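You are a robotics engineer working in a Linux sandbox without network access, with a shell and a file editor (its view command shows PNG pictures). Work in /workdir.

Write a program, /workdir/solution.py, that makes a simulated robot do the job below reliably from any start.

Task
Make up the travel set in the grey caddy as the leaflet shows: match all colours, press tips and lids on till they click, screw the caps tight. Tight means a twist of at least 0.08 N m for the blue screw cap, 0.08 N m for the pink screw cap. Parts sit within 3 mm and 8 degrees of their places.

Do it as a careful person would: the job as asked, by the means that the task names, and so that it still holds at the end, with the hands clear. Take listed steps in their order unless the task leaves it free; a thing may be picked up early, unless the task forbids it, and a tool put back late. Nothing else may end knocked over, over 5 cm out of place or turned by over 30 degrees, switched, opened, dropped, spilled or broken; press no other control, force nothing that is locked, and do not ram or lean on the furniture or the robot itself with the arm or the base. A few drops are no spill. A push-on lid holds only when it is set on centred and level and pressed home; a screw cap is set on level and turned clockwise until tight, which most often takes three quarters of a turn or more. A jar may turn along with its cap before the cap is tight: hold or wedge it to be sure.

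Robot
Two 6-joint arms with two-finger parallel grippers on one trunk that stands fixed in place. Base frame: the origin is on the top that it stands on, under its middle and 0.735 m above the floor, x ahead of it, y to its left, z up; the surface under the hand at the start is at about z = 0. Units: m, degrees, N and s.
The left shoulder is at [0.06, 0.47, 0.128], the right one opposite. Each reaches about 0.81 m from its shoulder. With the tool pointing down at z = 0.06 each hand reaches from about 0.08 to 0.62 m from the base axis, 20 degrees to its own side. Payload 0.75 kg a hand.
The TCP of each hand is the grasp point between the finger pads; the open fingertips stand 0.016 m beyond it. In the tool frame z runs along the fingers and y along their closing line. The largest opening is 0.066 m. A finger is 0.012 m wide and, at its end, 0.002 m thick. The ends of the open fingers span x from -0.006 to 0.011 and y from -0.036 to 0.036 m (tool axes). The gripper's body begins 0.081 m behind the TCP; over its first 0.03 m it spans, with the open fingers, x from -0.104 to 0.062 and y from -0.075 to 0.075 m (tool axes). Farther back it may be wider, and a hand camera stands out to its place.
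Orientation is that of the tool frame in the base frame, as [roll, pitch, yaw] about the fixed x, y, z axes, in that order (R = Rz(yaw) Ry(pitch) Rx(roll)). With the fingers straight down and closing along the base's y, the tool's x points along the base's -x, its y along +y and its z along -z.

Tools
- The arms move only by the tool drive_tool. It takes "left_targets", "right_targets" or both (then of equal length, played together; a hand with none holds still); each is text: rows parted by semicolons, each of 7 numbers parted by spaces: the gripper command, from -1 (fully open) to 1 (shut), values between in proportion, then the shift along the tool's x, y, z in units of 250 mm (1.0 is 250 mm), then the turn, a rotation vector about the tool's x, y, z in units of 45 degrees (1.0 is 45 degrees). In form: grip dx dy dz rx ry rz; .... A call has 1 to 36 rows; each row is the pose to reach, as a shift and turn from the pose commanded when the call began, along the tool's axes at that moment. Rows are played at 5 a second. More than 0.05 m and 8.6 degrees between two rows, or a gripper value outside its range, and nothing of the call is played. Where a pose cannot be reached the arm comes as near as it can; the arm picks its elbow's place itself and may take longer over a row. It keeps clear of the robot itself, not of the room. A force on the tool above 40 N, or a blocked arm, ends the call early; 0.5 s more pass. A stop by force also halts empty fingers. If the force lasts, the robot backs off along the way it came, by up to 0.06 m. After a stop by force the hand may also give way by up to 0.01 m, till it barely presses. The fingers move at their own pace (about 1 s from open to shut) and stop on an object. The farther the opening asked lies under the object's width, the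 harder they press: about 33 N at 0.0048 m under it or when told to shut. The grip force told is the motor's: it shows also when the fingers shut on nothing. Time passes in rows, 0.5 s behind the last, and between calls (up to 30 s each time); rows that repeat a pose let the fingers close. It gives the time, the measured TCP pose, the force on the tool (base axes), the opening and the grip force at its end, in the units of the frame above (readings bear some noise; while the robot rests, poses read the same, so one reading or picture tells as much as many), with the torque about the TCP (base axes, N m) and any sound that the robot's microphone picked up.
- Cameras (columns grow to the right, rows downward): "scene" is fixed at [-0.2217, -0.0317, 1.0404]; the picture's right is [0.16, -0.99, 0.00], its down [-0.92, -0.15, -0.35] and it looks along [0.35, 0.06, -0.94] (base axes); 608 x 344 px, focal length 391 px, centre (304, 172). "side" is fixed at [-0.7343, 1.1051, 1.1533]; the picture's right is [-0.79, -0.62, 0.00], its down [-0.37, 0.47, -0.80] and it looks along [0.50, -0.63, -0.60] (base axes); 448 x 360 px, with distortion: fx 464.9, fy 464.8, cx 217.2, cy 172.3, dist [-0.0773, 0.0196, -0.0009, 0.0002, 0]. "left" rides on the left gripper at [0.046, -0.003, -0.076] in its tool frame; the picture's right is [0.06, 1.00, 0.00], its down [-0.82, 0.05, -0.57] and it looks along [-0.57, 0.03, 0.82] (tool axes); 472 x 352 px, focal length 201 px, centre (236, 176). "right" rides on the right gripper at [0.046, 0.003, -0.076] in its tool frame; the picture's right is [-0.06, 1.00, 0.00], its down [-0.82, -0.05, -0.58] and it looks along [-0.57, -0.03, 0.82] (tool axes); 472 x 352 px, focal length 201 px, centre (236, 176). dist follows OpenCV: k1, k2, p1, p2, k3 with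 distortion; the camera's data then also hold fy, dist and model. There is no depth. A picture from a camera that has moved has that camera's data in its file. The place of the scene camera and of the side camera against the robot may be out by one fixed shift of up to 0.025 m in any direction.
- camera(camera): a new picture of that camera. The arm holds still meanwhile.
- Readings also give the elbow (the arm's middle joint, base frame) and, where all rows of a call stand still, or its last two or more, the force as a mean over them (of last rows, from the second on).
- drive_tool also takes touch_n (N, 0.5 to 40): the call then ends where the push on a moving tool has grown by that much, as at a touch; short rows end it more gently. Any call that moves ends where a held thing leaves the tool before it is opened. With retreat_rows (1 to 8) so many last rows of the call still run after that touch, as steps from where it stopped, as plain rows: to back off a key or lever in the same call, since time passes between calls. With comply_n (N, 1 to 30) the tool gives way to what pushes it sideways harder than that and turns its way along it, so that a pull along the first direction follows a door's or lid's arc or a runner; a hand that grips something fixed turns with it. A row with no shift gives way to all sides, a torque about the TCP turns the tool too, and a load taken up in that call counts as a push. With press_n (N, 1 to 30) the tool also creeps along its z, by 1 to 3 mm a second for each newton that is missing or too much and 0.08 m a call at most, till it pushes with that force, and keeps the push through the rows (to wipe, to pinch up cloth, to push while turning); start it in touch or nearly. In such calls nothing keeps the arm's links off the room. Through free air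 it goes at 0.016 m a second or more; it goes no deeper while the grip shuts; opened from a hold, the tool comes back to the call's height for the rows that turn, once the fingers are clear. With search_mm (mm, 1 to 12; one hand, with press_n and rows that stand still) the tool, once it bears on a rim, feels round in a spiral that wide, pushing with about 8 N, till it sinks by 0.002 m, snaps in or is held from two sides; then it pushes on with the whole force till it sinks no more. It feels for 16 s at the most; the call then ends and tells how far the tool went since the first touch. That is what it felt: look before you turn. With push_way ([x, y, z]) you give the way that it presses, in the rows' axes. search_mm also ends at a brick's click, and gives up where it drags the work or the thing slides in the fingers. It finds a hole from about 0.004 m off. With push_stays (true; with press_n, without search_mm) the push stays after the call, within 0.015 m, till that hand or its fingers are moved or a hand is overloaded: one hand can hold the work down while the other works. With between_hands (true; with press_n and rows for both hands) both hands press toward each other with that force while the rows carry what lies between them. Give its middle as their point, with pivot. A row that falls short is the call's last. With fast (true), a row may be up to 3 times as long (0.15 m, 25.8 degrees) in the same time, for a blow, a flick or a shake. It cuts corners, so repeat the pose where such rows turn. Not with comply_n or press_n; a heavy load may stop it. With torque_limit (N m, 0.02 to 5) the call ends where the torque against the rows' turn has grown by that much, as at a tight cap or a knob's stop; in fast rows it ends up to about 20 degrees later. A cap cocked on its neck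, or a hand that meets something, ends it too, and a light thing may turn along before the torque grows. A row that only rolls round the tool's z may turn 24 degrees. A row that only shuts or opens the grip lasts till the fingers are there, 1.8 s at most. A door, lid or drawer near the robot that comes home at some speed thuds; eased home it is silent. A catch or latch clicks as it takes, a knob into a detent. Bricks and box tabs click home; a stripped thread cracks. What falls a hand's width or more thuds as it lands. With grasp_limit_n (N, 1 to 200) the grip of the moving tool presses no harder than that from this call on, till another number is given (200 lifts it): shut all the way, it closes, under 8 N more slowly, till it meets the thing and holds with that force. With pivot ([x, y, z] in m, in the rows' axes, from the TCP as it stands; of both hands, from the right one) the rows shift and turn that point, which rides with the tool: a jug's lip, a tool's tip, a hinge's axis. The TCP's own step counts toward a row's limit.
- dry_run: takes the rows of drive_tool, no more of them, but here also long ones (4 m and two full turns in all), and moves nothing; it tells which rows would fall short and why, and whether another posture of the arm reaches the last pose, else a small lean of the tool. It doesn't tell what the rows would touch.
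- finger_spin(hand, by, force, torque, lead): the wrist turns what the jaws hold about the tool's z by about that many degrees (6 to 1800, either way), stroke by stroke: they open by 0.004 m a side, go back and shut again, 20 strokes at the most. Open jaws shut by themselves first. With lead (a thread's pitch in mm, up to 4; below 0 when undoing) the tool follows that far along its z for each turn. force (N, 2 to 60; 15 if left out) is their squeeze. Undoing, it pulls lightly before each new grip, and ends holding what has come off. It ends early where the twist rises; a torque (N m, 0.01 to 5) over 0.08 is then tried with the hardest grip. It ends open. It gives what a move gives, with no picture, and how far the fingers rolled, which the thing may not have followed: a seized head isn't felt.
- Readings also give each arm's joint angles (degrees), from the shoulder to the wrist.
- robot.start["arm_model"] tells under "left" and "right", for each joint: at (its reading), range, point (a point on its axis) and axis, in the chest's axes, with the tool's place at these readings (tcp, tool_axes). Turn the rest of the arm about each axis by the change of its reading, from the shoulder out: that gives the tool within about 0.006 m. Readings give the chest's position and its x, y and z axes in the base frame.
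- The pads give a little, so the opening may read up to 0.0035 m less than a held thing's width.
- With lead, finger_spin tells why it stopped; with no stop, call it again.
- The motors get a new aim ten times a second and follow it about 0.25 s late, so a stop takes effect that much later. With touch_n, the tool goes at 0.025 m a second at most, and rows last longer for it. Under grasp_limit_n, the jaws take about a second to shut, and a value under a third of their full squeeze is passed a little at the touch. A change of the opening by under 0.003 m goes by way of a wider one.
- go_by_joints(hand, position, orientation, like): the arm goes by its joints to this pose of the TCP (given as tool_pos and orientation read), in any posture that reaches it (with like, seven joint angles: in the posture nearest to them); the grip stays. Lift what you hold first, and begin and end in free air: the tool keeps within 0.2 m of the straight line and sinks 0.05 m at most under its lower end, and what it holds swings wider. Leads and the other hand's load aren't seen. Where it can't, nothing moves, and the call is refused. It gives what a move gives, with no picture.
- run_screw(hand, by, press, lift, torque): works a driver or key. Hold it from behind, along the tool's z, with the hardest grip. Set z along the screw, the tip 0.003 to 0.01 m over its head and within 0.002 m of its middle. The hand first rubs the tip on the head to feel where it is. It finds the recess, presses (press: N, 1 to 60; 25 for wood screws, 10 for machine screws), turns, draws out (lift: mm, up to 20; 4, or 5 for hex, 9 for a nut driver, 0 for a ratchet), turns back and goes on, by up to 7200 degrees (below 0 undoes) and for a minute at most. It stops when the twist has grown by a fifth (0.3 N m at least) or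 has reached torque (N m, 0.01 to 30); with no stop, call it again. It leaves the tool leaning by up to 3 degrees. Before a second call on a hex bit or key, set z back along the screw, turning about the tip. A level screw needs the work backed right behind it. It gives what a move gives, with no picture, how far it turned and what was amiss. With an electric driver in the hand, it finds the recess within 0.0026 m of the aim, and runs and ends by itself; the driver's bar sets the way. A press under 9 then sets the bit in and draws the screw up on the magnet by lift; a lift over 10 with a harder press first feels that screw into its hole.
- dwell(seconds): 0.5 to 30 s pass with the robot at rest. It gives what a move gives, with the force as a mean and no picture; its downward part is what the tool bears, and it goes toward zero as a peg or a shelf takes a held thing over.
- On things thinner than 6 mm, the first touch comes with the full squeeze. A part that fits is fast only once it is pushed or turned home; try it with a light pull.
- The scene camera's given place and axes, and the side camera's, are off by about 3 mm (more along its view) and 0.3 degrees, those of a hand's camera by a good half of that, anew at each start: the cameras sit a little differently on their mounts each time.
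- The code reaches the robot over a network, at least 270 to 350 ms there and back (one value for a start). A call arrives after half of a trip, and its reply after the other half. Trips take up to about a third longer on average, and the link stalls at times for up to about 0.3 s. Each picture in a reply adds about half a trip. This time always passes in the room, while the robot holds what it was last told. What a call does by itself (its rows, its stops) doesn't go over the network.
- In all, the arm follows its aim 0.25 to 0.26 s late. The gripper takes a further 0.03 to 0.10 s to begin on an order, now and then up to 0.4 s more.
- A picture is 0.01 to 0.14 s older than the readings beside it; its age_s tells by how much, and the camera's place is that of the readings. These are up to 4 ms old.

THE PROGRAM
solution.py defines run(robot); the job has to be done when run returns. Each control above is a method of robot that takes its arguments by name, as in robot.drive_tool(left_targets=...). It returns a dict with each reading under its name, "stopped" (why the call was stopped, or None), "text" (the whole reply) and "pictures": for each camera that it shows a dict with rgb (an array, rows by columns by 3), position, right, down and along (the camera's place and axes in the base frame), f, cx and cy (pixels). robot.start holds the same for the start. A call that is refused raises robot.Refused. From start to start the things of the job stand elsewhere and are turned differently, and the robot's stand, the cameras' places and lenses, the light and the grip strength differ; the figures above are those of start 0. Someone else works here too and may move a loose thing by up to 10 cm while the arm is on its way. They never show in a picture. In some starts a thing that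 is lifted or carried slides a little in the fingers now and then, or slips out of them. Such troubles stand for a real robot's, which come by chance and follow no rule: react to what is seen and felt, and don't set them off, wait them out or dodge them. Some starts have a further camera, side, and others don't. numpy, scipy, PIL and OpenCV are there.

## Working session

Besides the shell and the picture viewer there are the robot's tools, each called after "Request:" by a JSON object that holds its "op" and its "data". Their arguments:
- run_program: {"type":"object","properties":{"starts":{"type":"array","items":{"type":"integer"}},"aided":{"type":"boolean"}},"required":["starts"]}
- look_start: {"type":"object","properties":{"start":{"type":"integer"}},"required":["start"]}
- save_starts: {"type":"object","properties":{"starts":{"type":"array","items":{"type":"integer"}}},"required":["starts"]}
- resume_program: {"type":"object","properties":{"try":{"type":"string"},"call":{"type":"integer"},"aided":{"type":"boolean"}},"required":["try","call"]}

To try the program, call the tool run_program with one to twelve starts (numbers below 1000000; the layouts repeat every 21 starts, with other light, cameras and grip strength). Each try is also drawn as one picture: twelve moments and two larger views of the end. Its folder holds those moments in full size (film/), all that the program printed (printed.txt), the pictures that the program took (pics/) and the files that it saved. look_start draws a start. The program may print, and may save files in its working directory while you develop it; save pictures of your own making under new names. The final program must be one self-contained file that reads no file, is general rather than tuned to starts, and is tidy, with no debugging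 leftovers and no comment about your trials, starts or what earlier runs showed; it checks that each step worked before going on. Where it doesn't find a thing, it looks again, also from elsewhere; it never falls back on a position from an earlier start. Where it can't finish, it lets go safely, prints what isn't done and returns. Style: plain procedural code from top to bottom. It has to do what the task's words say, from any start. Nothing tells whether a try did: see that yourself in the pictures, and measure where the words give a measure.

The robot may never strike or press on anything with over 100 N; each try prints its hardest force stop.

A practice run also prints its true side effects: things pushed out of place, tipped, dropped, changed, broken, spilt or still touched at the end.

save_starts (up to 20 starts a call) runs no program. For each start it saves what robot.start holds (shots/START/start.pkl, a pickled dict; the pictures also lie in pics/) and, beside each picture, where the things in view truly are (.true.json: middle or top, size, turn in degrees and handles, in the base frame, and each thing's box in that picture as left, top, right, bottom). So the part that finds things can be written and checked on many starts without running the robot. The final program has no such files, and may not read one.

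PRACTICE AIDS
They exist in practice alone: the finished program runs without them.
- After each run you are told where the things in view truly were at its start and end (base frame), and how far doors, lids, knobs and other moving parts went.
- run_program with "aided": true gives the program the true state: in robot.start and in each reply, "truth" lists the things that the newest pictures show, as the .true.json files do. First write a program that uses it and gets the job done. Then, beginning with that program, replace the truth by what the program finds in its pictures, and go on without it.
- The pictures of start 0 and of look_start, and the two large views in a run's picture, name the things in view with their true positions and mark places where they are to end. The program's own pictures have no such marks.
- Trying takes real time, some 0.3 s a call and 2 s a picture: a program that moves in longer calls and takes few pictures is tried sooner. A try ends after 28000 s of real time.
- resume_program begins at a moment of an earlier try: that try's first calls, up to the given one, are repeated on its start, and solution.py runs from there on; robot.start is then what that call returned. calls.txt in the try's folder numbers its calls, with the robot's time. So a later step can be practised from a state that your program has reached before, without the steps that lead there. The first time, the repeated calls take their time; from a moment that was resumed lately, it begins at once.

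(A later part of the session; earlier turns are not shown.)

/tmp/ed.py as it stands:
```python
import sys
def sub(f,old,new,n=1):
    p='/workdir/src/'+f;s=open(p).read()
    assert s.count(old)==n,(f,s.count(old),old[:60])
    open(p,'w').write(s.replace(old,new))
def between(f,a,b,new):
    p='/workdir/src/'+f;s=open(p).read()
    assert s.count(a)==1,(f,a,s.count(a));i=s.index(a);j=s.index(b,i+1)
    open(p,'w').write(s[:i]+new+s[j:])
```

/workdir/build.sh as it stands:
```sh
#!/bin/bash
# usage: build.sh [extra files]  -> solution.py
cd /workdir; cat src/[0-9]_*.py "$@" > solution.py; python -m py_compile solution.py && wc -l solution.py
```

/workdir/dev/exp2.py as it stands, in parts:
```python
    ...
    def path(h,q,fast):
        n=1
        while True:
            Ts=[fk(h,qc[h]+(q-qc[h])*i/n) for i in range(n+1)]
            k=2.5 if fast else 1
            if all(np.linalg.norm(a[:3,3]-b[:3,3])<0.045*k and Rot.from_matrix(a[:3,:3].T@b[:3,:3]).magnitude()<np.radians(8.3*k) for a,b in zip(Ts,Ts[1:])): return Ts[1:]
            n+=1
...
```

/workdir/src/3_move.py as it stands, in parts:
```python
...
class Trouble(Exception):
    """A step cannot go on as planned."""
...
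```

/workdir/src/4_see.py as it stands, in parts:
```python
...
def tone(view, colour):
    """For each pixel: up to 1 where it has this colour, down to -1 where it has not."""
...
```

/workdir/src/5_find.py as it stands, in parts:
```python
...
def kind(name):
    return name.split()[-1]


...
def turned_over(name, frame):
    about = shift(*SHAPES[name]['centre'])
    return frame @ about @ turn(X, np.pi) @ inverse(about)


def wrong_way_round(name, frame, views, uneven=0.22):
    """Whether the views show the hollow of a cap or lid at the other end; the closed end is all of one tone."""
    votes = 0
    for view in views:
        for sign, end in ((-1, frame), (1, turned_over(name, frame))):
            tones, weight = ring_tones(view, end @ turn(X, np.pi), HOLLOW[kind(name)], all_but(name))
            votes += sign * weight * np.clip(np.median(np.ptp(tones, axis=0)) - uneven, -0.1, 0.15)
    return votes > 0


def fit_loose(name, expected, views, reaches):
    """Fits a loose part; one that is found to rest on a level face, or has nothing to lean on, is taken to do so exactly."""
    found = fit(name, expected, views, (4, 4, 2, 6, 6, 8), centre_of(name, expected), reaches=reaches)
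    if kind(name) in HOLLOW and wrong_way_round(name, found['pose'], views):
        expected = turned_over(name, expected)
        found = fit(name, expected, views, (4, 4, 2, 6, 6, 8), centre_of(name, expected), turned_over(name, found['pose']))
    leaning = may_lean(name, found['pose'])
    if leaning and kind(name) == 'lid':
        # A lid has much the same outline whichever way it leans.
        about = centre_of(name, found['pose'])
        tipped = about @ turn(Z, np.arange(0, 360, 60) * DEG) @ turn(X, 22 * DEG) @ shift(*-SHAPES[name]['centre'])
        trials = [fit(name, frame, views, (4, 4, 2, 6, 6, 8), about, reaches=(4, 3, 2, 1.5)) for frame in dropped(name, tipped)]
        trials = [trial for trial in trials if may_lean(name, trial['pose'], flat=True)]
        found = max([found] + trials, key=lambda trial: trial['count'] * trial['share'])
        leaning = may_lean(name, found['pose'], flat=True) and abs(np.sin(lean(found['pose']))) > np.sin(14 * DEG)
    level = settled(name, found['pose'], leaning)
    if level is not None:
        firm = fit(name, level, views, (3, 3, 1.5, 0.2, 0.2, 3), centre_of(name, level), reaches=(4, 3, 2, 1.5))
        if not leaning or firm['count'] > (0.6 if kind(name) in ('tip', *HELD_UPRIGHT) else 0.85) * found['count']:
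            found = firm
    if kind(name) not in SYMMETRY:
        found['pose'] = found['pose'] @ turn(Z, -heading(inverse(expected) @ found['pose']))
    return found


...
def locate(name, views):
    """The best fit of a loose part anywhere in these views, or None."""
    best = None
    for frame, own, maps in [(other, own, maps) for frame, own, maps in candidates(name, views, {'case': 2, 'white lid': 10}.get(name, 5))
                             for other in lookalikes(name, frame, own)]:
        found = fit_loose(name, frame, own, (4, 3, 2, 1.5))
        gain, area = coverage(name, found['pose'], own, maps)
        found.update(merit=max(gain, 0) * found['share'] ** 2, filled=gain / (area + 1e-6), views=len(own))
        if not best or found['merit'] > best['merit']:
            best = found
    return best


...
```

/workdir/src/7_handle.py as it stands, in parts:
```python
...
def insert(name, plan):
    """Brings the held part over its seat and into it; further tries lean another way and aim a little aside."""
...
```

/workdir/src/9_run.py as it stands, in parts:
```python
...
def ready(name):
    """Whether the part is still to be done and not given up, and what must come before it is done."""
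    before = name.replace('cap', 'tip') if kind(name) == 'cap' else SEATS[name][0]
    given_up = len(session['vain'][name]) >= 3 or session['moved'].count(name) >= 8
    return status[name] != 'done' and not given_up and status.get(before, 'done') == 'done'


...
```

```bash
cd /workdir; sed -n 421,745p src/7_handle.py; cat src/9_run.py
```

```text
def outward(hand, point):
    """The level direction in which the arm is stiffest."""
    return unit((point - SHOULDER[hand]) * [1, 1, 0])


def ways_in(name, plan):
    """Directions in which the part may lean on its way in, the best first."""
    hand, mouth = plan['hand'], mouth_of(name, plan)
    tilt, back, *_, corner = ENTRIES[kind(name)] * ENTRY_UNITS
    stiff = outward(hand, mouth[:3, 3])
    if corner:
        ways = rotated(turn(Z, np.array([corner, -corner, np.pi + corner, np.pi - corner])), mouth[:3, X])
    else:
        ways = rotated(turn(Z, np.arange(0, 360, 30) * DEG), stiff)
    seated = raised(mouth, -SEATS[name][2] * MM)
    tools = np.array([[leaning(mouth, way, back, height, tilt) for height in (0.02, 0.001)] + [seated] for way in ways]) @ inverse(arms[hand]['hold'])
    costs = comfort(hand, tools, arms[hand]['width'], all_but(name), 3) + 2 * (1 - abs(ways @ stiff)) - 0.3 * ways @ stiff * (-1 if kind(name) == 'lid' else 1)
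    if not np.isfinite(costs).any():
        raise Trouble('the %s cannot go in as it is held' % name)
    return ways[np.argsort(costs)[:np.isfinite(costs).sum()]]


def hover(name, plan, way, height):
    """The tool pose that holds the part's low edge this high over the mouth."""
    tilt, back, reach = (ENTRIES[kind(name)] * ENTRY_UNITS)[:3]
    return leaning(mouth_of(name, plan), way, back, reach * np.sin(tilt) + height, tilt) @ inverse(arms[plan['hand']]['hold'])


def sight_work(hand, swings=()):
    """Looks at the held part and at its seat; tells whether the seat showed."""
    arm, view = arms[hand], look(hand)
    name = arm['part']
    refit_held(hand, view, swings=swings)
    if kind(name) in HOLLOW and view['camera'][Z, 3] > place[name][Z, 3] + 0.04 and wrong_way_round(name, place[name], [view], 0.45):
        arm.update({key: turned_over(name, arm[key]) for key in ('hold', 'anchor', 'origin')})
        raise Trouble('the %s is upside down' % name)
    shown = sight_seat(name, view)
    if session['astray']:
        raise Trouble('the caddy is not where it was')
    return shown


def come_down(name, plan, way):
    """Brings the part close over the mouth; tells whether it has met nothing on the way."""
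    hand = plan['hand']
    for height in (0.013, 0.009, 0.005)[2 * (kind(name) != 'cap'):]:
        glide(hand, hover(name, plan, way, height), 0.04)
        if touching(hand):
            return False
    return True


def lead_in(name, plan, way):
    """Dips the part's low edge into the mouth, slides it to the wall, and straightens it on the way down."""
    hand, mouth = plan['hand'], mouth_of(name, plan)
    tilt, back, _, strength, depth = (ENTRIES[kind(name)] * ENTRY_UNITS)[:5]
    slide, stiff = way * np.sign(back), outward(hand, mouth[:3, 3])
    push = strength * (slide + 1.2 * stiff * (slide @ stiff))
    dbg('  hover', rel(name, plan, way))
    for level in np.array([0, -1.5, -3]) * MM:
        bear(hand, leaning(mouth, way, back, level, tilt), -2 * UP, 2 if level else 3)
        dbg('  dip', rel(name, plan, way), arms[hand]['push'])
        if arms[hand]['push'] > 2.4:
            break
    bear(hand, leaning(mouth, way, 0, level, tilt), push - 2 * UP, 4)
    dbg('  slide', rel(name, plan, way), arms[hand]['push'])
    bear(hand, raised(mouth, level - 0.001), push - 2.5 * UP, 5)
    dbg('  straight', rel(name, plan, way), arms[hand]['push'])
    bear(hand, raised(mouth, -depth), 0.2 * push - UP, 3)
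    dbg('  sink', rel(name, plan, way), arms[hand]['push'])


def lower(name, plan):
    """Takes the part on down toward its seat till it meets resistance."""
    hand, depth = plan['hand'], SEATS[name][2] * MM
    for level in np.r_[np.arange(sunk(name) + 0.005, depth - 0.002, 0.005), depth]:
        if kind(name) in ('cap', *SNAPPING) or arms[hand]['push'] > 6:
            break
        bear(hand, raised(mouth_of(name, plan), -level), -(3 if level == depth else 1) * UP, 2)
        dbg('  lower', rel(name, plan), arms[hand]['push'])


def bottle_hangs_on(name, view):
    """Whether the cap has caught the thread after all, so that its bottle has come up with it."""
    bottle = SEATS[name][0]
    refit_held(view['hand'], view)
    sight_seat(name, view)
    hanging = place[name] @ shift(z=-(SEATS[name][1][Z] + 5) * MM)
    hanging = hanging @ turn(Z, heading(inverse(hanging) @ place[bottle]))
    stands = fit(bottle, place[bottle], [view], (0.4, 0.4, 0.2, 1, 1, 1), reaches=(4, 3, 2, 1.5))
    hangs = fit(bottle, hanging, [view], (0.4, 0.4, 0.7, 1.5, 1.5, 1.5), pose(position=place[name][:3, 3]), reaches=(4, 3, 2, 1.5))
    dbg('  hangs', hangs['share'], hangs['count'], 'stands', stands['share'], stands['count'])
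    return hangs['share'] > 0.8 and hangs['count'] > 1.4 * stands['count'] + 4


def insert(name, plan):
    """Brings the held part over its seat and into it; further tries lean another way and aim a little aside."""
    hand = plan['hand']
    arm = arms[hand]
    over_nozzle = 0.017 * (kind(name) == 'cap')
    session['offered'].add(name)
    for _ in range(2):
        before = place['caddy']
        travel(hand, overhead(hand, hover(name, plan, ways_in(name, plan)[0], 0.022 + over_nozzle), arm['width']))
        shown = sight_work(hand)
        if length(place['caddy'][:3, 3] - before[:3, 3]) < 0.012:
            break
    ways = ways_in(name, plan)
    dbg('  way', ways[0], outward(hand, seat_of(name)[:3, 3]))
    if sunk(name) < -0.04 - over_nozzle:
        travel(hand, joints_for(hand, hover(name, plan, ways[0], 0.02 + over_nozzle)))
    if not shown:
        glide(hand, hover(name, plan, ways[0], over_nozzle + 0.01))
        shown = sight_work(hand)
    for attempt, aside in enumerate((0, 0, 2, -2, 3.5, -3.5)):
        way, plan['aside'] = ways[attempt % 2 % len(ways)], sideways(hand) * aside * MM
        if over_nozzle and sunk(name) < -0.012:
            trim(hand, hover(name, plan, way, over_nozzle + 0.004), arm['hold'][:3, 3], 1.2 * MM)
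        free = come_down(name, plan, way)
        if not sight_work(hand, (-28, -14, 0, 14, 28) * (attempt > 0)) and not shown:
            raise Trouble('the seat of the %s does not show' % name)
        if free:
            trim(hand, hover(name, plan, way, 0.004 if over_nozzle else 0.003), arm['hold'][:3, 3], 0.9 * MM)
        early = (tool_pose(hand) - hover(name, plan, way, 0))[Z, 3]
        if not touching(hand):
            lead_in(name, plan, way)
        elif 0 < early < 0.008:
            dbg('  EARLY', early / MM, arm['push'])
            arm['anchor'] = arm['hold'] = inverse(tool_pose(hand)) @ raised(tool_pose(hand) @ arm['anchor'], -early)
        if sunk(name) > 2.5 * MM:
            lower(name, plan)
        if sunk(name) > ENTRIES[kind(name)][5] * MM or name in session['fast']:
            return
        glide(hand, raised(tool_pose(hand), max(sunk(name), 0) + 0.005))
        if over_nozzle and bottle_hangs_on(name, look(hand)):
            return bear(hand, raised(seat_of(name), 0.005) @ turn(Z, plan['turn']), -2 * UP, 5)
        if not ready(name):
            break
    raise Trouble('the %s does not go in' % name)


def press_home(name, plan):
    """Presses a tip or lid till it clicks, as hard as the arm is stiff enough for, lets go of the part and looks how it stands."""
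    hand = plan['hand']
    status[name] = 'started'
    most = min(0.04 / length(give(hand, place[name], UP)[:3]), 29)
    for force in np.unique(np.minimum((7, 12, 18, 24, 29), most)):
        if kind(name) in SNAPPING and name not in session['fast']:
            bear(hand, raised(mouth_of(name, plan), -sunk(name)), -force * UP, 3)
            dbg('  press', force, rel(name, plan), arms[hand]['push'])
    leeway = 3.5 if sunk(name) > (SEATS[name][2] - 3) * MM else 1.5
    let_go(hand, plan['release'])
    if not any(judge(name, view, leeway) for view in (side_looks(hand, tool_pose(hand)) if name == 'mirror' else [look(hand)])):
        status[name] = 'done' if name in session['fast'] else 'lost'


def shove(name, hand, tool, step):
    """Pushes a part along the ground with the shut fingertips."""
    before = middle_of(name, place[name])
    session['tried'].append((name, tool))
    session['moved'].append(name)
    park(other_hand(hand))
    travel(hand, overhead(hand, raised(tool, 0.04), SHUT), SHUT)
    views = [look(hand)]
    refit_caddy(views[0])
    travel(hand, joints_for(hand, raised(tool, 0.04)))
    for height in (0.015, 0):
        views.append(look(hand))
        sight_part(name, views)
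        if length(middle_of(name, place[name]) - before) > 0.012:
            raise Trouble('the %s lies otherwise than it seemed' % name)
        goal = shift(*(middle_of(name, place[name]) - before) * [1, 1, 0]) @ tool
        trim(hand, raised(goal, height), [PAD_MIDDLE, 0, FINGERTIP], MM, 2)
    place[name], status[name] = dropped(name, shift(*step) @ place[name]), 'lost'
    glide(hand, shift(*step + 0.004 * unit(step)) @ tool_pose(hand), 0.025, free=False)
    glide(hand, shift(*0.04 * UP - 0.005 * unit(step)) @ tool_pose(hand))


def deliver(name, aside=False):
    """Takes a loose part to its seat, or to a better place."""
    plan = plan_for(name, aside)
    dbg('PLAN', name, plan and {key: value for key, value in plan.items() if key not in ('pinch', 'twin')}, plan and plan['pinch'][:4], 'from', middle_of(name, place[name]) / MM, lean(place[name]) / DEG)
    push = plan_shove(name, plan['effort'] - 6 - 2 * session['moved'].count(name) if plan else np.inf)
    dbg('SHOVE', push and (push[0], push[1][:3, 3] / MM, push[1][:3, Z], push[2] / MM))
    if push:
        return shove(name, *push)
    if not plan:
        status[name] = 'lost'
        raise Trouble('no hand can take the %s' % name)
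    hand, place[name] = plan['hand'], place[name] @ plan['twin']
    grip(name, plan)
    refit_held(hand, look(hand), sideways(hand), (-3, 3))
    glide(hand, raised(tool_pose(hand), 0.03))
    if 'stop' in plan:
        session['moved'].append(name)
        set_down(hand, plan['stop'] @ turn(Z, plan['turn']))
    else:
        insert(name, plan)
        press_home(name, plan)


def push_again(name):
    """Grips a part that has stuck on its way in and pushes it on; if that fails, it is to be put in anew."""
    grasps = [grasp for hand in HANDS for grasp in grasps_of(name, place[name], hand, all_but(name), 2)]
    if not grasps:
        raise Trouble('no hand can take the %s' % name)
    plan = min(grasps, key=lambda grasp: grasp['cost'])
    grip(name, plan)
    plan.update(turn=turn_in_seat(name), release=plan['opening'])
    lower(name, plan)
    press_home(name, plan)
    if status[name] == 'started':
        status[name] = 'loose'


def free_arc(name):
    """The hand that can turn the cap farthest in one stroke, the cap's heading at the start, and the number of steps."""
    hold, best = hold_of(CAP_PINCH, 0, 0), (None, 0, 0)
    for hand in sorted(HANDS, key=parked):
        q = np.tile(joints_for(hand, upright(place[name]) @ inverse(hold)), (27, 1))
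        q[:, 5] = -SIDE[hand] * np.linspace(-13, 13, 27) * CAP_STEP / 2
        tools = tool_pose(hand, q)
        good = comfort(hand, np.stack([tools, raised(tools, 0.04)], 1), CAP_OPENING, all_but(name, name.replace('cap', 'tip'))) < 5
        for first in np.flatnonzero(good):
            steps = (np.r_[good[first:], False].argmin() - 1) // 2
            if steps > best[2] + 2 * (best[0] not in (None, hand)):
                best = hand, heading(tools[first] @ hold), steps
    return best


def twist_by(hand, axis, angle):
    """Turns the held cap clockwise about this upright axis while pressing it down."""
    cap = place[arms[hand]['part']]
    bear(hand, shift(*axis[:2], cap[Z, 3]) @ turn(Z, heading(cap) - angle), -5 * UP, int(np.ceil(abs(angle) / (8.1 * DEG))))
    dbg('  twist', heading(cap) / DEG, (place[arms[hand]['part']][:3, 3] - axis) / MM, arms[hand]['twist'], arms[hand]['push'], arms[hand]['width'] / MM)


def stroke(hand, steps, twists):
    """Turns the held cap on by so many steps; tells whether it has come tight."""
    arm = arms[hand]
    axis = place[arm['part']][:3, 3]
    while steps > 0.1:
        share = 1 / 3 if twists[-1] > np.median(twists) + TWIST_SCATTER + 0.02 else 1
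        twist_by(hand, axis, share * CAP_STEP)
        steps -= share
        twists.append(arm['twist'])
        if np.clip(twists[-4:] - np.median(twists) - TWIST_SCATTER, 0, TIGHT_TWIST - 0.005).sum() > TIGHT_TWIST:
            return True
        if length((place[arm['part']][:3, 3] - axis)[:2]) > 0.004 or not within_range(arm['q'] + [0, 0, 0, 0, 0, -SIDE[hand] * 1.5 * CAP_STEP]):
            break
    return False


def screw(name):
    """Turns a cap that sits on its neck, stroke by stroke, till it is tight."""
    hand, first, steps = free_arc(name)
    dbg('SCREW', name, hand, first / DEG, steps)
    if not hand:
        raise Trouble('no hand can turn the %s' % name)
    plan = {'hand': hand, 'pinch': CAP_PINCH, 'slant': 0, 'spin': 0, 'opening': CAP_OPENING}
    arm, twists = arms[hand], [RUNNING_TWIST] * 5
    place[name] = shift(*place[name][:3, 3]) @ turn(Z, first)
    grip(name, plan)
    for _ in range(int(np.ceil(60 / steps))):
        axis, start = place[name][:2, 3], arm['q'][5]
        tight = stroke(hand, steps, twists)
        if tight:
            break
        open_up(hand, CAP_OPENING)
        place[name] = shift(*axis, place[name][Z, 3]) @ turn(Z, first)
        back = np.r_[arm['aim'][:5], start]
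        play(hand, rows_along(hand, [arm['aim'], back], 0.05, 22 * DEG) + [back], fast=True)
        glide(hand, grasp_pose(name, plan))
        trim(hand, grasp_pose(name, plan), [0, 0, 0.012], 0.9 * MM, 3)
        shut_on(name, plan)
    let_go(hand, CAP_OPENING)
    height = height_in_seat(name, look(hand))
    dbg('  tight', tight, height)
    if height is None:
        status[name] = 'lost'
    if not tight or height is not None and height > 2.5 * MM:
        raise Trouble('the %s does not come tight' % name)
    session['fast'].add(name)
    status[name] = 'done'


def places_to_leave(hand):
    """Poses in which the held part can be left as it is held, the best first; one from a holder goes back there if it can."""
    arm = arms[hand]
    name = arm['part']
    turns = turn(Z, np.arange(0, 360, SYMMETRY.get(kind(name), 30)) * DEG)
    goals = np.concatenate([[arm['origin']], *(stop @ turns for spot in free_spots(name, hand) for stop in resting_poses(name, spot))])
    tools = goals @ inverse(arm['hold'])
    costs = comfort(hand, np.stack([tools, raised(tools, 0.05)], 1), arm['width'] + 0.01, all_but(name), 1)
    costs += (lean(tools @ turn(X, np.pi)) / (40 * DEG)) ** 2 + lean(goals) + 20 * lean(goals) * (name == 'case')
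    costs[0] += -9 if name in HELD_UPRIGHT and lean(goals[0]) < 10 * DEG else 3
    return [goals[k] for k in np.argsort(costs)[:2] if np.isfinite(costs[k])]


def recover(hand):
    """Frees the hand after a trouble; a loose part that it still holds is set down in a safe place."""
    arm = arms[hand]
    name = arm['part']
    if name and status[name] == 'loose' and holding(hand):
        for goal in places_to_leave(hand) + [dropped(name, place[name])]:
            try:
                glide(hand, raised(tool_pose(hand), 0.03 * (place[name][Z, 3] < SAFE_HEIGHT)))
                return set_down(hand, goal)
            except Trouble as trouble:
                dbg('  while putting back:', trouble)
                if not arm['part'] or not holding(hand):
                    break
    if name:
        status[name] = 'lost'
        place[name] = place[name] if holding(hand) else dropped(name, place[name])
    try:
        if arm['part'] or arm['opening'] == 0:
            arm['part'] = None
            stay(hand, min(arm['width'] + 0.012, OPEN))
        low = clearance(hand, arm['q'], arm['width'], {'table': pose()}, None, SAFE_HEIGHT)[0]
        if low < SAFE_HEIGHT - 0.01:
            glide(hand, raised(tool_pose(hand), min(SAFE_HEIGHT - low, 0.04)))
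    except Trouble as trouble:
        print(trouble)


# ---------------------------------------------------------------- the job

# Tool poses of the right hand (x, y, z, yaw, pitch, roll) that show the table, and the caddy from all sides.
SURVEY = ((0.11, -0.17, 0.18, -30, 10, -20), (0.15, 0, 0.16, -30, -20, -10), (0.11, -0.11, 0.16, 75, -20, -20),
          (0.14, -0.22, 0.16, 75, 20, 30), (0.15, -0.06, 0.15, 180, -10, 0), (0.21, -0.08, 0.17, 165, -30, -30),
          (0.26, -0.26, 0.24, 165, 30, 20))
# The leaflet's steps.
STEPS = (('blue bottle', 'pink bottle'), ('blue tip', 'pink tip'), ('blue cap', 'pink cap'), ('case',),
         ('green lid', 'white lid'), ('mirror',), ('applicator',))


def begin(robot):
    session.clear()
    session.update(robot=robot, work='caddy', tried=[], moved=[], offered=set(), fast=set(), astray=False,
                   vain={name: [] for name in SEATS})
    status.update(dict.fromkeys(SEATS, 'lost'))
    place.clear()
    place.update(FURNITURE, leaflet=shift(0.355, 0, 0) @ turn(Z, -90 * DEG) @ LEAFLET_PANEL)
    for hand in HANDS:
        picture = robot.start['pictures'].get(hand) or robot.camera(camera=hand)['pictures'][hand]
        mount = inverse(read_pose(robot.start, hand)) @ camera_pose(picture)
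        arms[hand] = {'sure': False, 'bias': np.zeros(6), 'balance': np.ones(3, np.float32), 'opening': OPEN, 'part': None,
                      'mount': mount, 'given mount': mount}
    forget_errors()
    note(robot.start)


def forget_errors():
    for arm in arms.values():
        arm.update(error=np.zeros(6), flex=np.zeros(6), base=pose())


def survey_pictures(step_aside):
    views = []
    for hand in sorted(HANDS, key=lambda hand: -abs(tool_pose(hand)[Y, 3])):
        travel(hand, home(hand), OPEN)
    for hand in HANDS:
        for spot in SURVEY:
            mirrored = np.multiply(np.add(spot, (0, step_aside, 0, 0, 0, 0)), (1, -1, 1, -1, 1, -1) if hand == 'left' else 1)
            try:
                travel(hand, joints_for(hand, pointing_down(*mirrored)))
                stay(hand)
                views.append(look(hand))
            except Trouble as trouble:
                print(trouble)
        travel(hand, home(hand))
    return views


def survey():
    """Looks over the table with both hands, learns the arms' errors from the caddy, and finds everything."""
    for step_aside in (0, 0.03, -0.03):
        forget_errors()
        views = survey_pictures(step_aside)
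        for hand in HANDS:
            learn_mount(hand, views)
        balance_colours(views)
        sightings = sight_caddy(views)
        if len(sightings) < 4:
            place.pop('caddy', None)
            continue
        sightings = sight_caddy(views, [calibrate(sightings)])
        place['caddy'] = calibrate(sightings)
        dbg('misses', np.array([sighting['miss'] for sighting in sightings]))
        good = [sighting['view']['hand'] for sighting in sightings if sighting['miss'] < 6]
        if locate_fixtures([prepare(view) for view in views]) and min(map(good.count, HANDS)) >= 3 and len(good) >= len(sightings) - 2:
            break
    if 'caddy' not in place:
        raise Trouble('the caddy is not to be seen')
    for name in LOOSE:
        found = locate(name, views)
        if found:
            place[name], status[name] = found['pose'], 'loose' if convincing(found) else 'lost'
        dbg('found', name, status[name], found and (middle_of(name, found['pose']) / MM, lean(found['pose']) / DEG, found['share'], found['filled']))


def ready(name):
    """Whether the part is still to be done and not given up, and what must come before it is done."""
    before = name.replace('cap', 'tip') if kind(name) == 'cap' else SEATS[name][0]
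    given_up = len(session['vain'][name]) >= 3 or session['moved'].count(name) >= 8
    return status[name] != 'done' and not given_up and status.get(before, 'done') == 'done'


def in_the_way(name):
    """The loose part that lies closest by this one or its seat, if any lies close and has not been moved yet."""
    points = np.vstack([mapped(frame, SHAPES[name]['hull']) for frame in (place[name], seat_of(name))])
    gaps = {other: distance(points, {other: place[other]}, 0.03).min() for other in LOOSE
            if other != name and status[other] == 'loose' and other not in session['moved']}
    return min((other for other in gaps if gaps[other] < 0.025), key=gaps.get, default=None)


def work_on(name, make_room):
    """Goes on with a part from however it stands, till it is done or there is trouble."""
    session['work'] = name
    try:
        for _ in range(5):
            dbg('== ', name, status[name])
            if session['astray']:
                hunt_caddy()
            elif status[name] == 'lost':
                hunt(name)
            elif status[name] == 'loose' and make_room and in_the_way(name):
                deliver(in_the_way(name), aside=True)
            elif status[name] == 'loose':
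                deliver(name)
            elif status[name] == 'started' and kind(name) == 'cap':
                screw(name)
            elif status[name] == 'started':
                push_again(name)
            dbg_truth(name)
            if status[name] == 'done':
                break
    except Trouble as trouble:
        print('%s: %s' % (name, trouble))
        dbg('TROUBLE', name, trouble)
        for hand in HANDS:
            recover(hand)


def inspect():
    """Looks at the set from up to three sides; a part that shows at home in none of the views is looked for anew."""
    views, doubtful = [], [name for name in SEATS if status[name] == 'done' and kind(name) != 'tip']
    while doubtful and len(views) < 3:
        view = look_at(place['caddy'][:3, 3] + 0.04 * UP, views)
        if not view:
            return
        views.append(view)
        heights = {name: height_in_seat(name, view) for name in doubtful}
        doubtful = [name for name in doubtful if heights[name] is None or heights[name] > 3.5 * MM]
        dbg('doubtful', doubtful)
    status.update(dict.fromkeys(doubtful, 'lost'))


def make_up_set():
    for round_number in range(2):
        for step in STEPS:
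            for attempt in range(10 - 6 * round_number):
                for name in filter(ready, step):
                    work_on(name, attempt in (2, 4, 7))
            dbg_checkpoint(step[0])
        if not round_number:
            inspect()


def run(robot):
    begin(robot)
    try:
        survey()
        dbg_checkpoint('survey')
        make_up_set()
    except Trouble as trouble:
        print(trouble)
    for hand in sorted(HANDS, key=parked):
        try:
            park(hand)
        except Trouble as trouble:
            print(trouble)
    missing = [name for name in SEATS if status[name] != 'done']
    print('Not done: ' + ', '.join(missing) if missing else 'The travel set is made up.')
```

```bash
cd /workdir; ls runs | tail -14; grep -n "TROUBLE\|SLID\|EARLY\|MOVED\|SHOVE (\|pop\|thud\|crack\|REFUSED" runs/035_start131/dbg.txt | cut -c1-200; echo; cat t111.py
```

```text
033_start118
034_start122
035_start124
035_start125
035_start126
035_start127
035_start128
035_start129
035_start130
035_start131
035_start132
035_start133
035_start136
035_start143
164:[172 288] TROUBLE blue cap the blue cap lies otherwise than it seemed
357:[326 514] TROUBLE blue cap the blue cap does not go in
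442:[397 609] TROUBLE blue cap the blue cap does not go in
455:[414 636] TROUBLE blue cap the blue cap lies otherwise than it seemed

import sys,glob,re;sys.path.insert(0,'dev')
from snap import *
import snap
import solution as S
S.dbg=lambda *a:0
np.set_printoptions(precision=2,suppress=True)
for run in [r[5:] for r in sorted(glob.glob('runs/02[369]*')+glob.glob('runs/03[05]*'))][int(sys.argv[1])::2]:
    L=open('runs/%s/dbg.txt'%run).read().split('\n');last=None
    for i,l in enumerate(L):
        m=re.match(r'\[(\d+) \d+\]   loose (\w+ (?:cap|lid)) .*\[(.*)\] tilt (\S+)',l)
        if not m: continue
        c,name,mv,tilt=int(m[1]),m[2],np.array(m[3].split(),float),float(m[4])
        flip=np.linalg.norm(mv[3:])>120
        if not flip and not ('cap' in name and 45<tilt<135): continue
        v=at(S,run,c);fr=S.fit(name,S.place[name],[v],(2,2,1,2,2,3),S.centre_of(name,S.place[name]))['pose'];out=[]
        for sign,end in ((-1,fr),(1,S.turned_over(name,fr))):
            face=end@S.turn(0,np.pi);tones,w=S.ring_tones(v,face,S.HOLLOW[S.kind(name)],S.all_but(name))
            if w>0: out.append('%s cos %.2f w %.3f ptp %.2f'%('open' if sign<0 else 'shut',S.unit(S.mapped(S.inverse(face),v['camera'][:3,3]))[2],w,np.median(np.ptp(tones,axis=0))))
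        if out or flip: print(run[:3],run[9:],c,name,'tilt %.0f'%tilt,'FLIP' if flip else '',out)
    snap._cache.clear()
```

```bash
cd /workdir; for k in 124 125 126 127 128 129 130 132 133 136 143; do echo == $k; grep "TROUBLE" runs/035_start$k/dbg.txt | cut -c1-160; done
```

```text
== 124
[91 153] TROUBLE pink bottle the right arm was stopped: stopped in row 7 (right hand): the held thing left the tool; the commanded pose is now the measured one
[149 240] TROUBLE blue tip the left arm was stopped: stopped in row 9 (left hand): the held thing left the tool; the commanded pose is now the measured one
[373 604] TROUBLE pink cap the seat of the pink cap does not show
[389 636] TROUBLE pink cap the pink cap lies otherwise than it seemed
== 125
[371 572] TROUBLE case the case is not where it was
== 126
== 127
[358 555] TROUBLE case the case is not where it was
== 128
[91 146] TROUBLE pink bottle the left arm was stopped: stopped in row 10 (left hand): the held thing left the tool; the commanded pose is now the measured one
[322 493] TROUBLE pink cap the pink cap is not where it was
== 129
== 130
[127 212] TROUBLE blue tip the left arm was stopped: stopped in row 12 (left hand): the held thing left the tool; the commanded pose is now the measured one
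[196 336] TROUBLE blue tip the blue tip has slipped out
[221 371] TROUBLE blue tip the caddy is not where it was
[254 423] TROUBLE blue tip the caddy is not where it was
== 132
[83 133] TROUBLE pink bottle the pink bottle is not where it was
[148 230] TROUBLE pink bottle the pink bottle is not to be seen
[204 322] TROUBLE pink bottle the pink bottle lies otherwise than it seemed
[533 798] TROUBLE green lid the green lid lies otherwise than it seemed
[573 880] TROUBLE green lid the green lid lies otherwise than it seemed
== 133
[147 219] TROUBLE blue tip the fingers have missed the blue tip
[169 252] TROUBLE pink tip the right arm was stopped: stopped in row 10 (right hand): the held thing left the tool; the commanded pose is now the measured one
[194 288] TROUBLE blue tip the caddy is not where it was
[309 471] TROUBLE blue cap the blue cap has slipped out
[349 527] TROUBLE pink cap the left arm was stopped: stopped in row 8 (left hand): the held thing left the tool; the commanded pose is now the measured one
[600 900] TROUBLE green lid the right arm was stopped: stopped in row 19 (right hand): the held thing left the tool; the commanded pose is now the measured one
[644 960] TROUBLE green lid the green lid lies otherwise than it seemed
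== 136
== 143
[509 788] TROUBLE applicator the left arm was stopped: stopped in row 8 (left hand): the held thing left the tool; the commanded pose is now the measured one
```

```bash
cd /workdir; awk -F'[][ ]' '$2>=165 && $2<=330' runs/035_start131/dbg.txt | grep -v "trim\|  caddy\|host\|review\|twist" | cut -c1-190 | tail -75
```

```text
[172 288]   loose blue cap 0.94 138.86 [1.9 -30.4 0.1 0.0 -0.2 179.9] tilt 90.02
[172 288] TROUBLE blue cap the blue cap lies otherwise than it seemed
[173 290] ==  pink cap loose
[173 290] PLAN pink cap cost=0.01 effort=0.00 hand=left slant=0.00 spin=0.00 opening=0.04 release=0.03 turn=1.05 (0 21 8 23) from [220.0 237.3 23.4] 0.04
[173 290] SHOVE None
[177 296]   loose pink cap 0.98 42.30 [-0.1 -0.1 -0.5 0.1 0.1 -0.0] tilt 0.05
[179 298]   loose pink cap 1.00 133.53 [0.0 -0.1 0.1 0.0 0.1 -0.0] tilt 0.10
[181 300]   loose pink cap 0.99 148.32 [-0.0 -0.1 -0.4 0.1 0.0 -0.0] tilt 0.13
[184 303]   loose pink cap 0.98 147.92 [-0.0 -0.0 0.0 -0.0 0.0 0.0] tilt 0.14
[185 305]     squeeze 200 21.80 0.30
[185 305]   gripped 21.80
[185 305]   hold [-0.9 0.0 -1.0 0.0 -0.2 -0.2]
[186 305]   held pink cap 0.93 51.10 [-0.4 0.1 -0.0 0.0 0.0 0.0]
[189 311]   held pink cap 0.83 63.01 [-0.2 0.0 -0.1 -0.0 0.2 -0.0]
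[189 311]   way [0.2 -1.0 0.0] [0.2 -1.0 -0.0]
[194 317]   held pink cap 0.75 56.78 [-0.3 -0.0 -0.1 0.0 0.0 -0.0]
[194 317]   hover [0.5 -0.2 5.5 -0.2 4.7 0.2]
[195 319]   dip [0.2 0.5 -0.6 0.1 5.1 0.1] 0.30
[196 321]   dip [-0.6 0.2 -0.4 0.0 5.3 0.1] -0.70
[197 322]   dip [0.7 0.2 -0.7 -0.0 4.9 0.1] -0.40
[198 324]   slide [-1.0 0.2 -5.5 0.0 5.4 0.1] 0.30
[199 326]   straight [-2.2 0.0 -8.5 -0.1 0.6 0.1] 0.20
[200 328]   sink [-2.0 0.1 -8.4 -0.0 0.5 0.1] -0.60
[204 332]   in seat pink cap 0.63 40.88 free 56.93 [1.6 2.3 0.9 13.9 -8.9 -1.7] [-0.0 -0.1 5.4 0.3 0.1 0.0]
[204 332] ==  pink cap started
[204 332] SCREW pink cap left 76.45 13
[208 339]   in seat pink cap 0.61 39.59 free 52.27 [-0.7 -2.2 0.8 -12.4 3.7 1.0] [0.2 0.6 4.8 -0.9 0.1 -0.0]
[210 341]   in seat pink cap 0.61 39.59 free 52.26 [-0.7 -2.2 0.8 -12.3 3.7 1.0] [0.2 0.6 4.8 -0.9 0.1 -0.0]
[210 341]   in seat pink cap 0.64 45.39 free 48.55 [-0.5 -1.8 0.5 -12.2 3.5 -2.6] [0.2 0.3 5.5 -0.6 -0.2 -0.0]
[215 347]   in seat pink cap 0.61 39.58 free 50.93 [-0.7 -2.2 0.8 -12.2 3.7 1.1] [0.2 0.6 4.8 -0.9 0.1 -0.0]
[215 347]   in seat pink cap 0.63 44.59 free 48.59 [-0.5 -1.9 0.7 -12.0 3.4 -2.8] [0.2 0.4 5.2 -0.8 -0.2 -0.0]
[215 347]   in seat pink cap 0.65 49.77 free 50.96 [-0.7 -1.5 0.9 -9.4 3.4 -1.1] [0.2 0.8 5.3 -1.2 -0.2 -0.0]
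[216 349]     squeeze 200 21.10 -0.30
[216 349]   gripped 21.10
[216 349]   hold [-0.1 0.0 0.0 -0.0 0.2 -0.0]
[237 385]     squeeze 200 21.40 0.50
[237 385]   gripped 21.40
[237 385]   hold [0.2 -0.0 0.2 -0.0 -0.1 0.0]
[258 420]     squeeze 200 21.80 0.00
[258 420]   gripped 21.80
[258 420]   hold [1.4 0.0 0.3 -0.0 0.4 -0.1]
[268 434]   in seat pink cap 0.55 35.41 free 52.50 [-0.9 2.9 1.4 16.0 4.8 4.3] [0.2 -0.2 -0.4 0.4 0.1 -0.0]
[268 434]   tight True -0.00
[268 434] ==  blue cap loose
[268 434] PLAN blue cap cost=2.79 effort=0.51 hand=left slant=1.26 spin=0.00 opening=0.04 release=0.03 turn=3.93 (0 21 8 23) from [184.6 56.6 10.2] 89.99
[268 434] SHOVE None
[272 450]   loose blue cap 0.96 63.82 [0.2 0.0 1.3 -0.0 -0.0 -0.1] tilt 89.98
[274 452]   loose blue cap 0.98 132.01 [0.0 0.1 -0.1 0.0 0.0 0.1] tilt 89.94
[277 455]   loose blue cap 0.96 197.11 [-0.0 0.0 0.1 0.1 0.0 -0.1] tilt 89.86
[278 457]     squeeze 200 21.40 -0.10
[278 457]   gripped 21.40
[278 457]   hold [1.2 -0.0 -0.9 0.0 -0.1 0.0]
[279 457]   held blue cap 0.90 62.55 [0.4 0.1 -0.0 0.0 -0.1 -0.3]
[282 464]   held blue cap 0.73 50.54 [0.4 -0.1 0.0 0.0 -0.0 -0.3]
[282 464]   way [0.2 -1.0 0.0] [0.2 -1.0 -0.0]
[287 470]   held blue cap 0.78 54.00 [0.4 -0.1 0.0 0.0 -0.0 -0.2]
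[289 472]   held blue cap 0.77 53.47 [0.4 -0.1 0.0 0.0 -0.0 -0.2]
[289 472]   hangs 0.21 7.50 stands 0.62 19.45
[293 477]   held blue cap 0.71 49.50 [0.4 -0.1 0.0 0.0 -0.1 -0.2]
[295 479]   held blue cap 0.68 47.54 [0.4 -0.1 0.0 0.0 -0.1 -0.1]
[295 479]   hangs 0.20 7.50 stands 0.71 20.62
[301 486]   held blue cap 0.83 58.04 [0.4 -0.1 0.0 0.0 -0.0 -0.1]
[303 488]   held blue cap 0.78 53.99 [0.3 -0.1 0.0 0.0 -0.0 -0.1]
[303 488]   hangs 0.20 7.50 stands 0.55 15.00
[307 493]   held blue cap 0.72 50.01 [0.5 -0.1 0.0 0.0 -0.1 -0.1]
[309 495]   held blue cap 0.76 53.01 [0.5 -0.1 0.0 0.0 -0.1 -0.1]
[309 495]   hangs 0.20 7.50 stands 0.71 20.41
[315 502]   held blue cap 0.77 53.54 [0.4 -0.1 0.0 0.0 -0.0 -0.1]
[317 504]   held blue cap 0.82 56.99 [0.4 -0.0 0.0 0.0 -0.0 -0.2]
[317 504]   hangs 0.17 6.00 stands 0.64 16.50
[324 512]   held blue cap 0.73 50.47 [0.5 -0.0 0.0 0.0 -0.1 -0.2]
[326 514]   held blue cap 0.78 54.51 [0.5 -0.1 0.0 0.0 -0.1 -0.0]
[326 514]   hangs 0.21 7.50 stands 0.61 17.41
[326 514] TROUBLE blue cap the blue cap does not go in
[329 521]   held blue cap 0.66 46.49 [0.6 0.2 0.1 -0.0 -0.1 -0.0]
```

```bash
cd /workdir; cp -r src /tmp/src_bak12; cat > /tmp/e1.py <<'EOF'
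import sys;sys.path.insert(0,'/tmp')
from ed import *
sub('5_find.py','''def wrong_way_round(name, frame, views, uneven=0.22):
    """Whether the views show the hollow of a cap or lid at the other end; the closed end is all of one tone."""''',
'''def wrong_way_round(name, frame, views, uneven=0.22, margin=0.003):
    """Whether the views show the hollow of a cap or lid at the other end; the closed end is all of one tone."""''')
sub('5_find.py','''    return votes > 0
''','''    return votes > margin
''')
sub('5_find.py','def fit_loose(name, expected, views, reaches):','def fit_loose(name, expected, views, reaches, known=True):')
sub('5_find.py',"wrong_way_round(name, found['pose'], views):","wrong_way_round(name, found['pose'], views, margin=0.003 * known):")
sub('5_find.py',"found = fit_loose(name, frame, own, (4, 3, 2, 1.5))","found = fit_loose(name, frame, own, (4, 3, 2, 1.5), known=False)")
sub('5_find.py',"uneven=0.22, margin=0.003):","uneven=0.22, margin=0):")
sub('7_handle.py','''def sight_work(hand, swings=()):''','''def upside_down(arm):
    """Takes note that the held part is the other way round, and gives the trouble that this is."""
    arm.update({key: turned_over(arm['part'], arm[key]) for key in ('hold', 'anchor', 'origin')})
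    return Trouble('the %s is upside down' % arm['part'])


def sight_work(hand, swings=()):''')
sub('7_handle.py','''        arm.update({key: turned_over(name, arm[key]) for key in ('hold', 'anchor', 'origin')})
        raise Trouble('the %s is upside down' % name)
''','''        raise upside_down(arm)
''')
sub('7_handle.py','''    over_nozzle = 0.017 * (kind(name) == 'cap')
''','''    over_nozzle, stops_on_nozzle = 0.017 * (kind(name) == 'cap'), 0
''')
sub('7_handle.py','''        if not ready(name):
            break
    raise Trouble('the %s does not go in' % name)''','''        stops_on_nozzle += over_nozzle and early > 0.009
        if stops_on_nozzle == 3:
            raise upside_down(arm)
        if not ready(name):
            break
    raise Trouble('the %s does not go in' % name)''')
EOF
python /tmp/e1.py; awk -F'[][ ]' '$2>=0 && $2<=210' runs/035_start132/dbg.txt | grep -v "trim\|  caddy\|host\|twist\|dip\|slide\|straight\|sink\|lower" | cut -c1-200 | grep -i "pink bottle\|TROUBLE\|leaflet\|misses" | head -60
```

```text
[48 64] misses [1.0 1.0 2.0 1.6 1.0 1.1 2.6 4.7 2.2 2.0 0.8]
[48 64]   leaflet 0.86 422.48
[48 64] found pink bottle loose ([-34.2 334.5 13.6] 90.11 0.79 0.90)
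[50 87]   review pink bottle 1.00 59.64 [0.0 0.5 -0.3]
[79 124] ==  pink bottle loose
[79 124] PLAN pink bottle cost=8.16 effort=3.92 hand=left slant=-1.47 spin=1.57 opening=0.04 release=0.04 turn=0.00 stop=[331.4 403.5 13.0 90.0] (0 34 4 26) from [-34.2 334.9 13.3] 90.20
[81 131]   review pink bottle 0.93 86.43 [0.4 -0.7 -1.4]
[83 133]   loose pink bottle 0.00 0.00 [0.0 -0.0 0.9 0.0 0.1 0.0] tilt 90.00
[83 133] TROUBLE pink bottle the pink bottle is not where it was
[84 136] ==  pink bottle lost
[87 138]   hunt pink bottle [-33.9 333.9 13.0] None
[90 141]   hunt pink bottle [-33.9 333.9 13.0] None
[93 145]   hunt pink bottle [-33.9 333.9 13.0] None
[96 148]   hunt pink bottle [0.0 255.0 0.0] None
[99 152]   hunt pink bottle [0.0 425.0 0.0] None
[102 156]   hunt pink bottle [180.0 255.0 0.0] None
[105 161]   hunt pink bottle [180.0 425.0 0.0] None
[108 165]   hunt pink bottle [0.0 85.0 0.0] None
[111 169]   hunt pink bottle [180.0 85.0 0.0] None
[114 174]   hunt pink bottle [360.0 255.0 0.0] None
[117 178]   hunt pink bottle [360.0 425.0 0.0] None
[120 183]   hunt pink bottle [0.0 -85.0 0.0] None
[123 188]   hunt pink bottle [360.0 85.0 0.0] None
[127 195]   hunt pink bottle [180.0 -85.0 0.0] None
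[130 199]   hunt pink bottle [360.0 -85.0 0.0] None
[133 204]   hunt pink bottle [0.0 -255.0 0.0] None
[136 209]   hunt pink bottle [180.0 -255.0 0.0] ([-46.6 372.9 18.9] 0.21 0.63 49.26 13)
[139 213]   hunt pink bottle [360.0 -255.0 0.0] ([-46.8 372.6 19.0] 0.22 0.61 53.52 14)
[142 218]   hunt pink bottle [0.0 -425.0 0.0] ([-46.8 372.6 19.0] 0.22 0.61 53.52 14)
[145 226]   hunt pink bottle [180.0 -425.0 0.0] ([-46.9 372.7 18.9] 0.21 0.59 52.06 15)
[148 230]   hunt pink bottle [360.0 -425.0 0.0] ([-46.9 372.7 18.9] 0.21 0.59 52.06 16)
[148 230] TROUBLE pink bottle the pink bottle is not to be seen
[148 230] ==  pink bottle lost
[152 235]   hunt pink bottle [-33.9 333.9 13.0] None
[155 239]   hunt pink bottle [-33.9 333.9 13.0] None
[158 244]   hunt pink bottle [-33.9 333.9 13.0] None
[161 248]   hunt pink bottle [0.0 255.0 0.0] None
[168 260]   hunt pink bottle [0.0 425.0 0.0] None
[171 264]   hunt pink bottle [180.0 255.0 0.0] None
[174 269]   hunt pink bottle [180.0 425.0 0.0] None
[177 276]   hunt pink bottle [0.0 85.0 0.0] None
[180 281]   hunt pink bottle [180.0 85.0 0.0] None
[183 286]   hunt pink bottle [360.0 255.0 0.0] None
[186 290]   hunt pink bottle [360.0 425.0 0.0] None
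[190 298]   hunt pink bottle [0.0 -85.0 0.0] None
[193 305]   hunt pink bottle [360.0 85.0 0.0] None
[196 309]   hunt pink bottle [180.0 -85.0 0.0] None
[199 313]   hunt pink bottle [360.0 -85.0 0.0] ([-60.0 374.5 14.4] 0.60 0.94 94.57 7)
[199 313] ==  pink bottle loose
[199 313] PLAN pink bottle cost=7.86 effort=6.74 hand=left slant=0.84 spin=4.71 opening=0.03 release=0.04 turn=0.00 (0 38 7 26) from [-60.0 374.5 14.4] 94.42
[202 320]   review pink bottle 0.76 28.58 [-0.5 1.3 0.2]
[204 322]   loose pink bottle 0.78 42.64 [-2.2 3.3 4.4 13.7 3.9 6.2] tilt 102.11
[204 322] TROUBLE pink bottle the pink bottle lies otherwise than it seemed
[205 325] ==  pink bottle loose
[205 325] PLAN pink bottle cost=12.73 effort=10.47 hand=left slant=1.05 spin=4.71 opening=0.03 release=0.04 turn=0.00 stop=[360.0 420.0 0.0 0.0] (0 38 7 26) from [-59.4 377.0 14.6] 102.11
[207 330]   review pink bottle 0.99 27.40 [-0.2 -1.5 -0.1]
[209 333]   loose pink bottle 0.93 36.17 [0.3 0.4 -0.1 0.2 2.2 -0.1] tilt 100.82
```

```bash
cd /workdir; export OMP_NUM_THREADS=1 OPENBLAS_NUM_THREADS=1; ./build.sh dev/rec.py dev/aid.py; cat t61.py; python t61.py - 035_start132:81 035_start132:83 035_start132:87 035_start132:90 035_start132:93 035_start132:99
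```

```text
2514 solution.py
import sys;sys.path.insert(0,'dev')
from snap import *
import solution as S
from solution import *
S.dbg=lambda *a:0
# t61.py name run:call ... : whole pictures with the believed edges of name
name=sys.argv[1];ims=[]
for a in sys.argv[2:]:
    run,c=a.split(':');v=at(S,run,int(c));im=np.ascontiguousarray(v["raw"][...,::-1].copy())
    if name!='-':
        for p in edges_in_view(name,place[name],v,all_but(name))[1]: cv2.circle(im,(int(round(p[0])),int(round(p[1]))),1,(255,0,0),-1)
    cv2.putText(im,a[-10:],(4,16),0,0.5,(0,255,255),2);ims.append(im)
sheet(ims,3)
```

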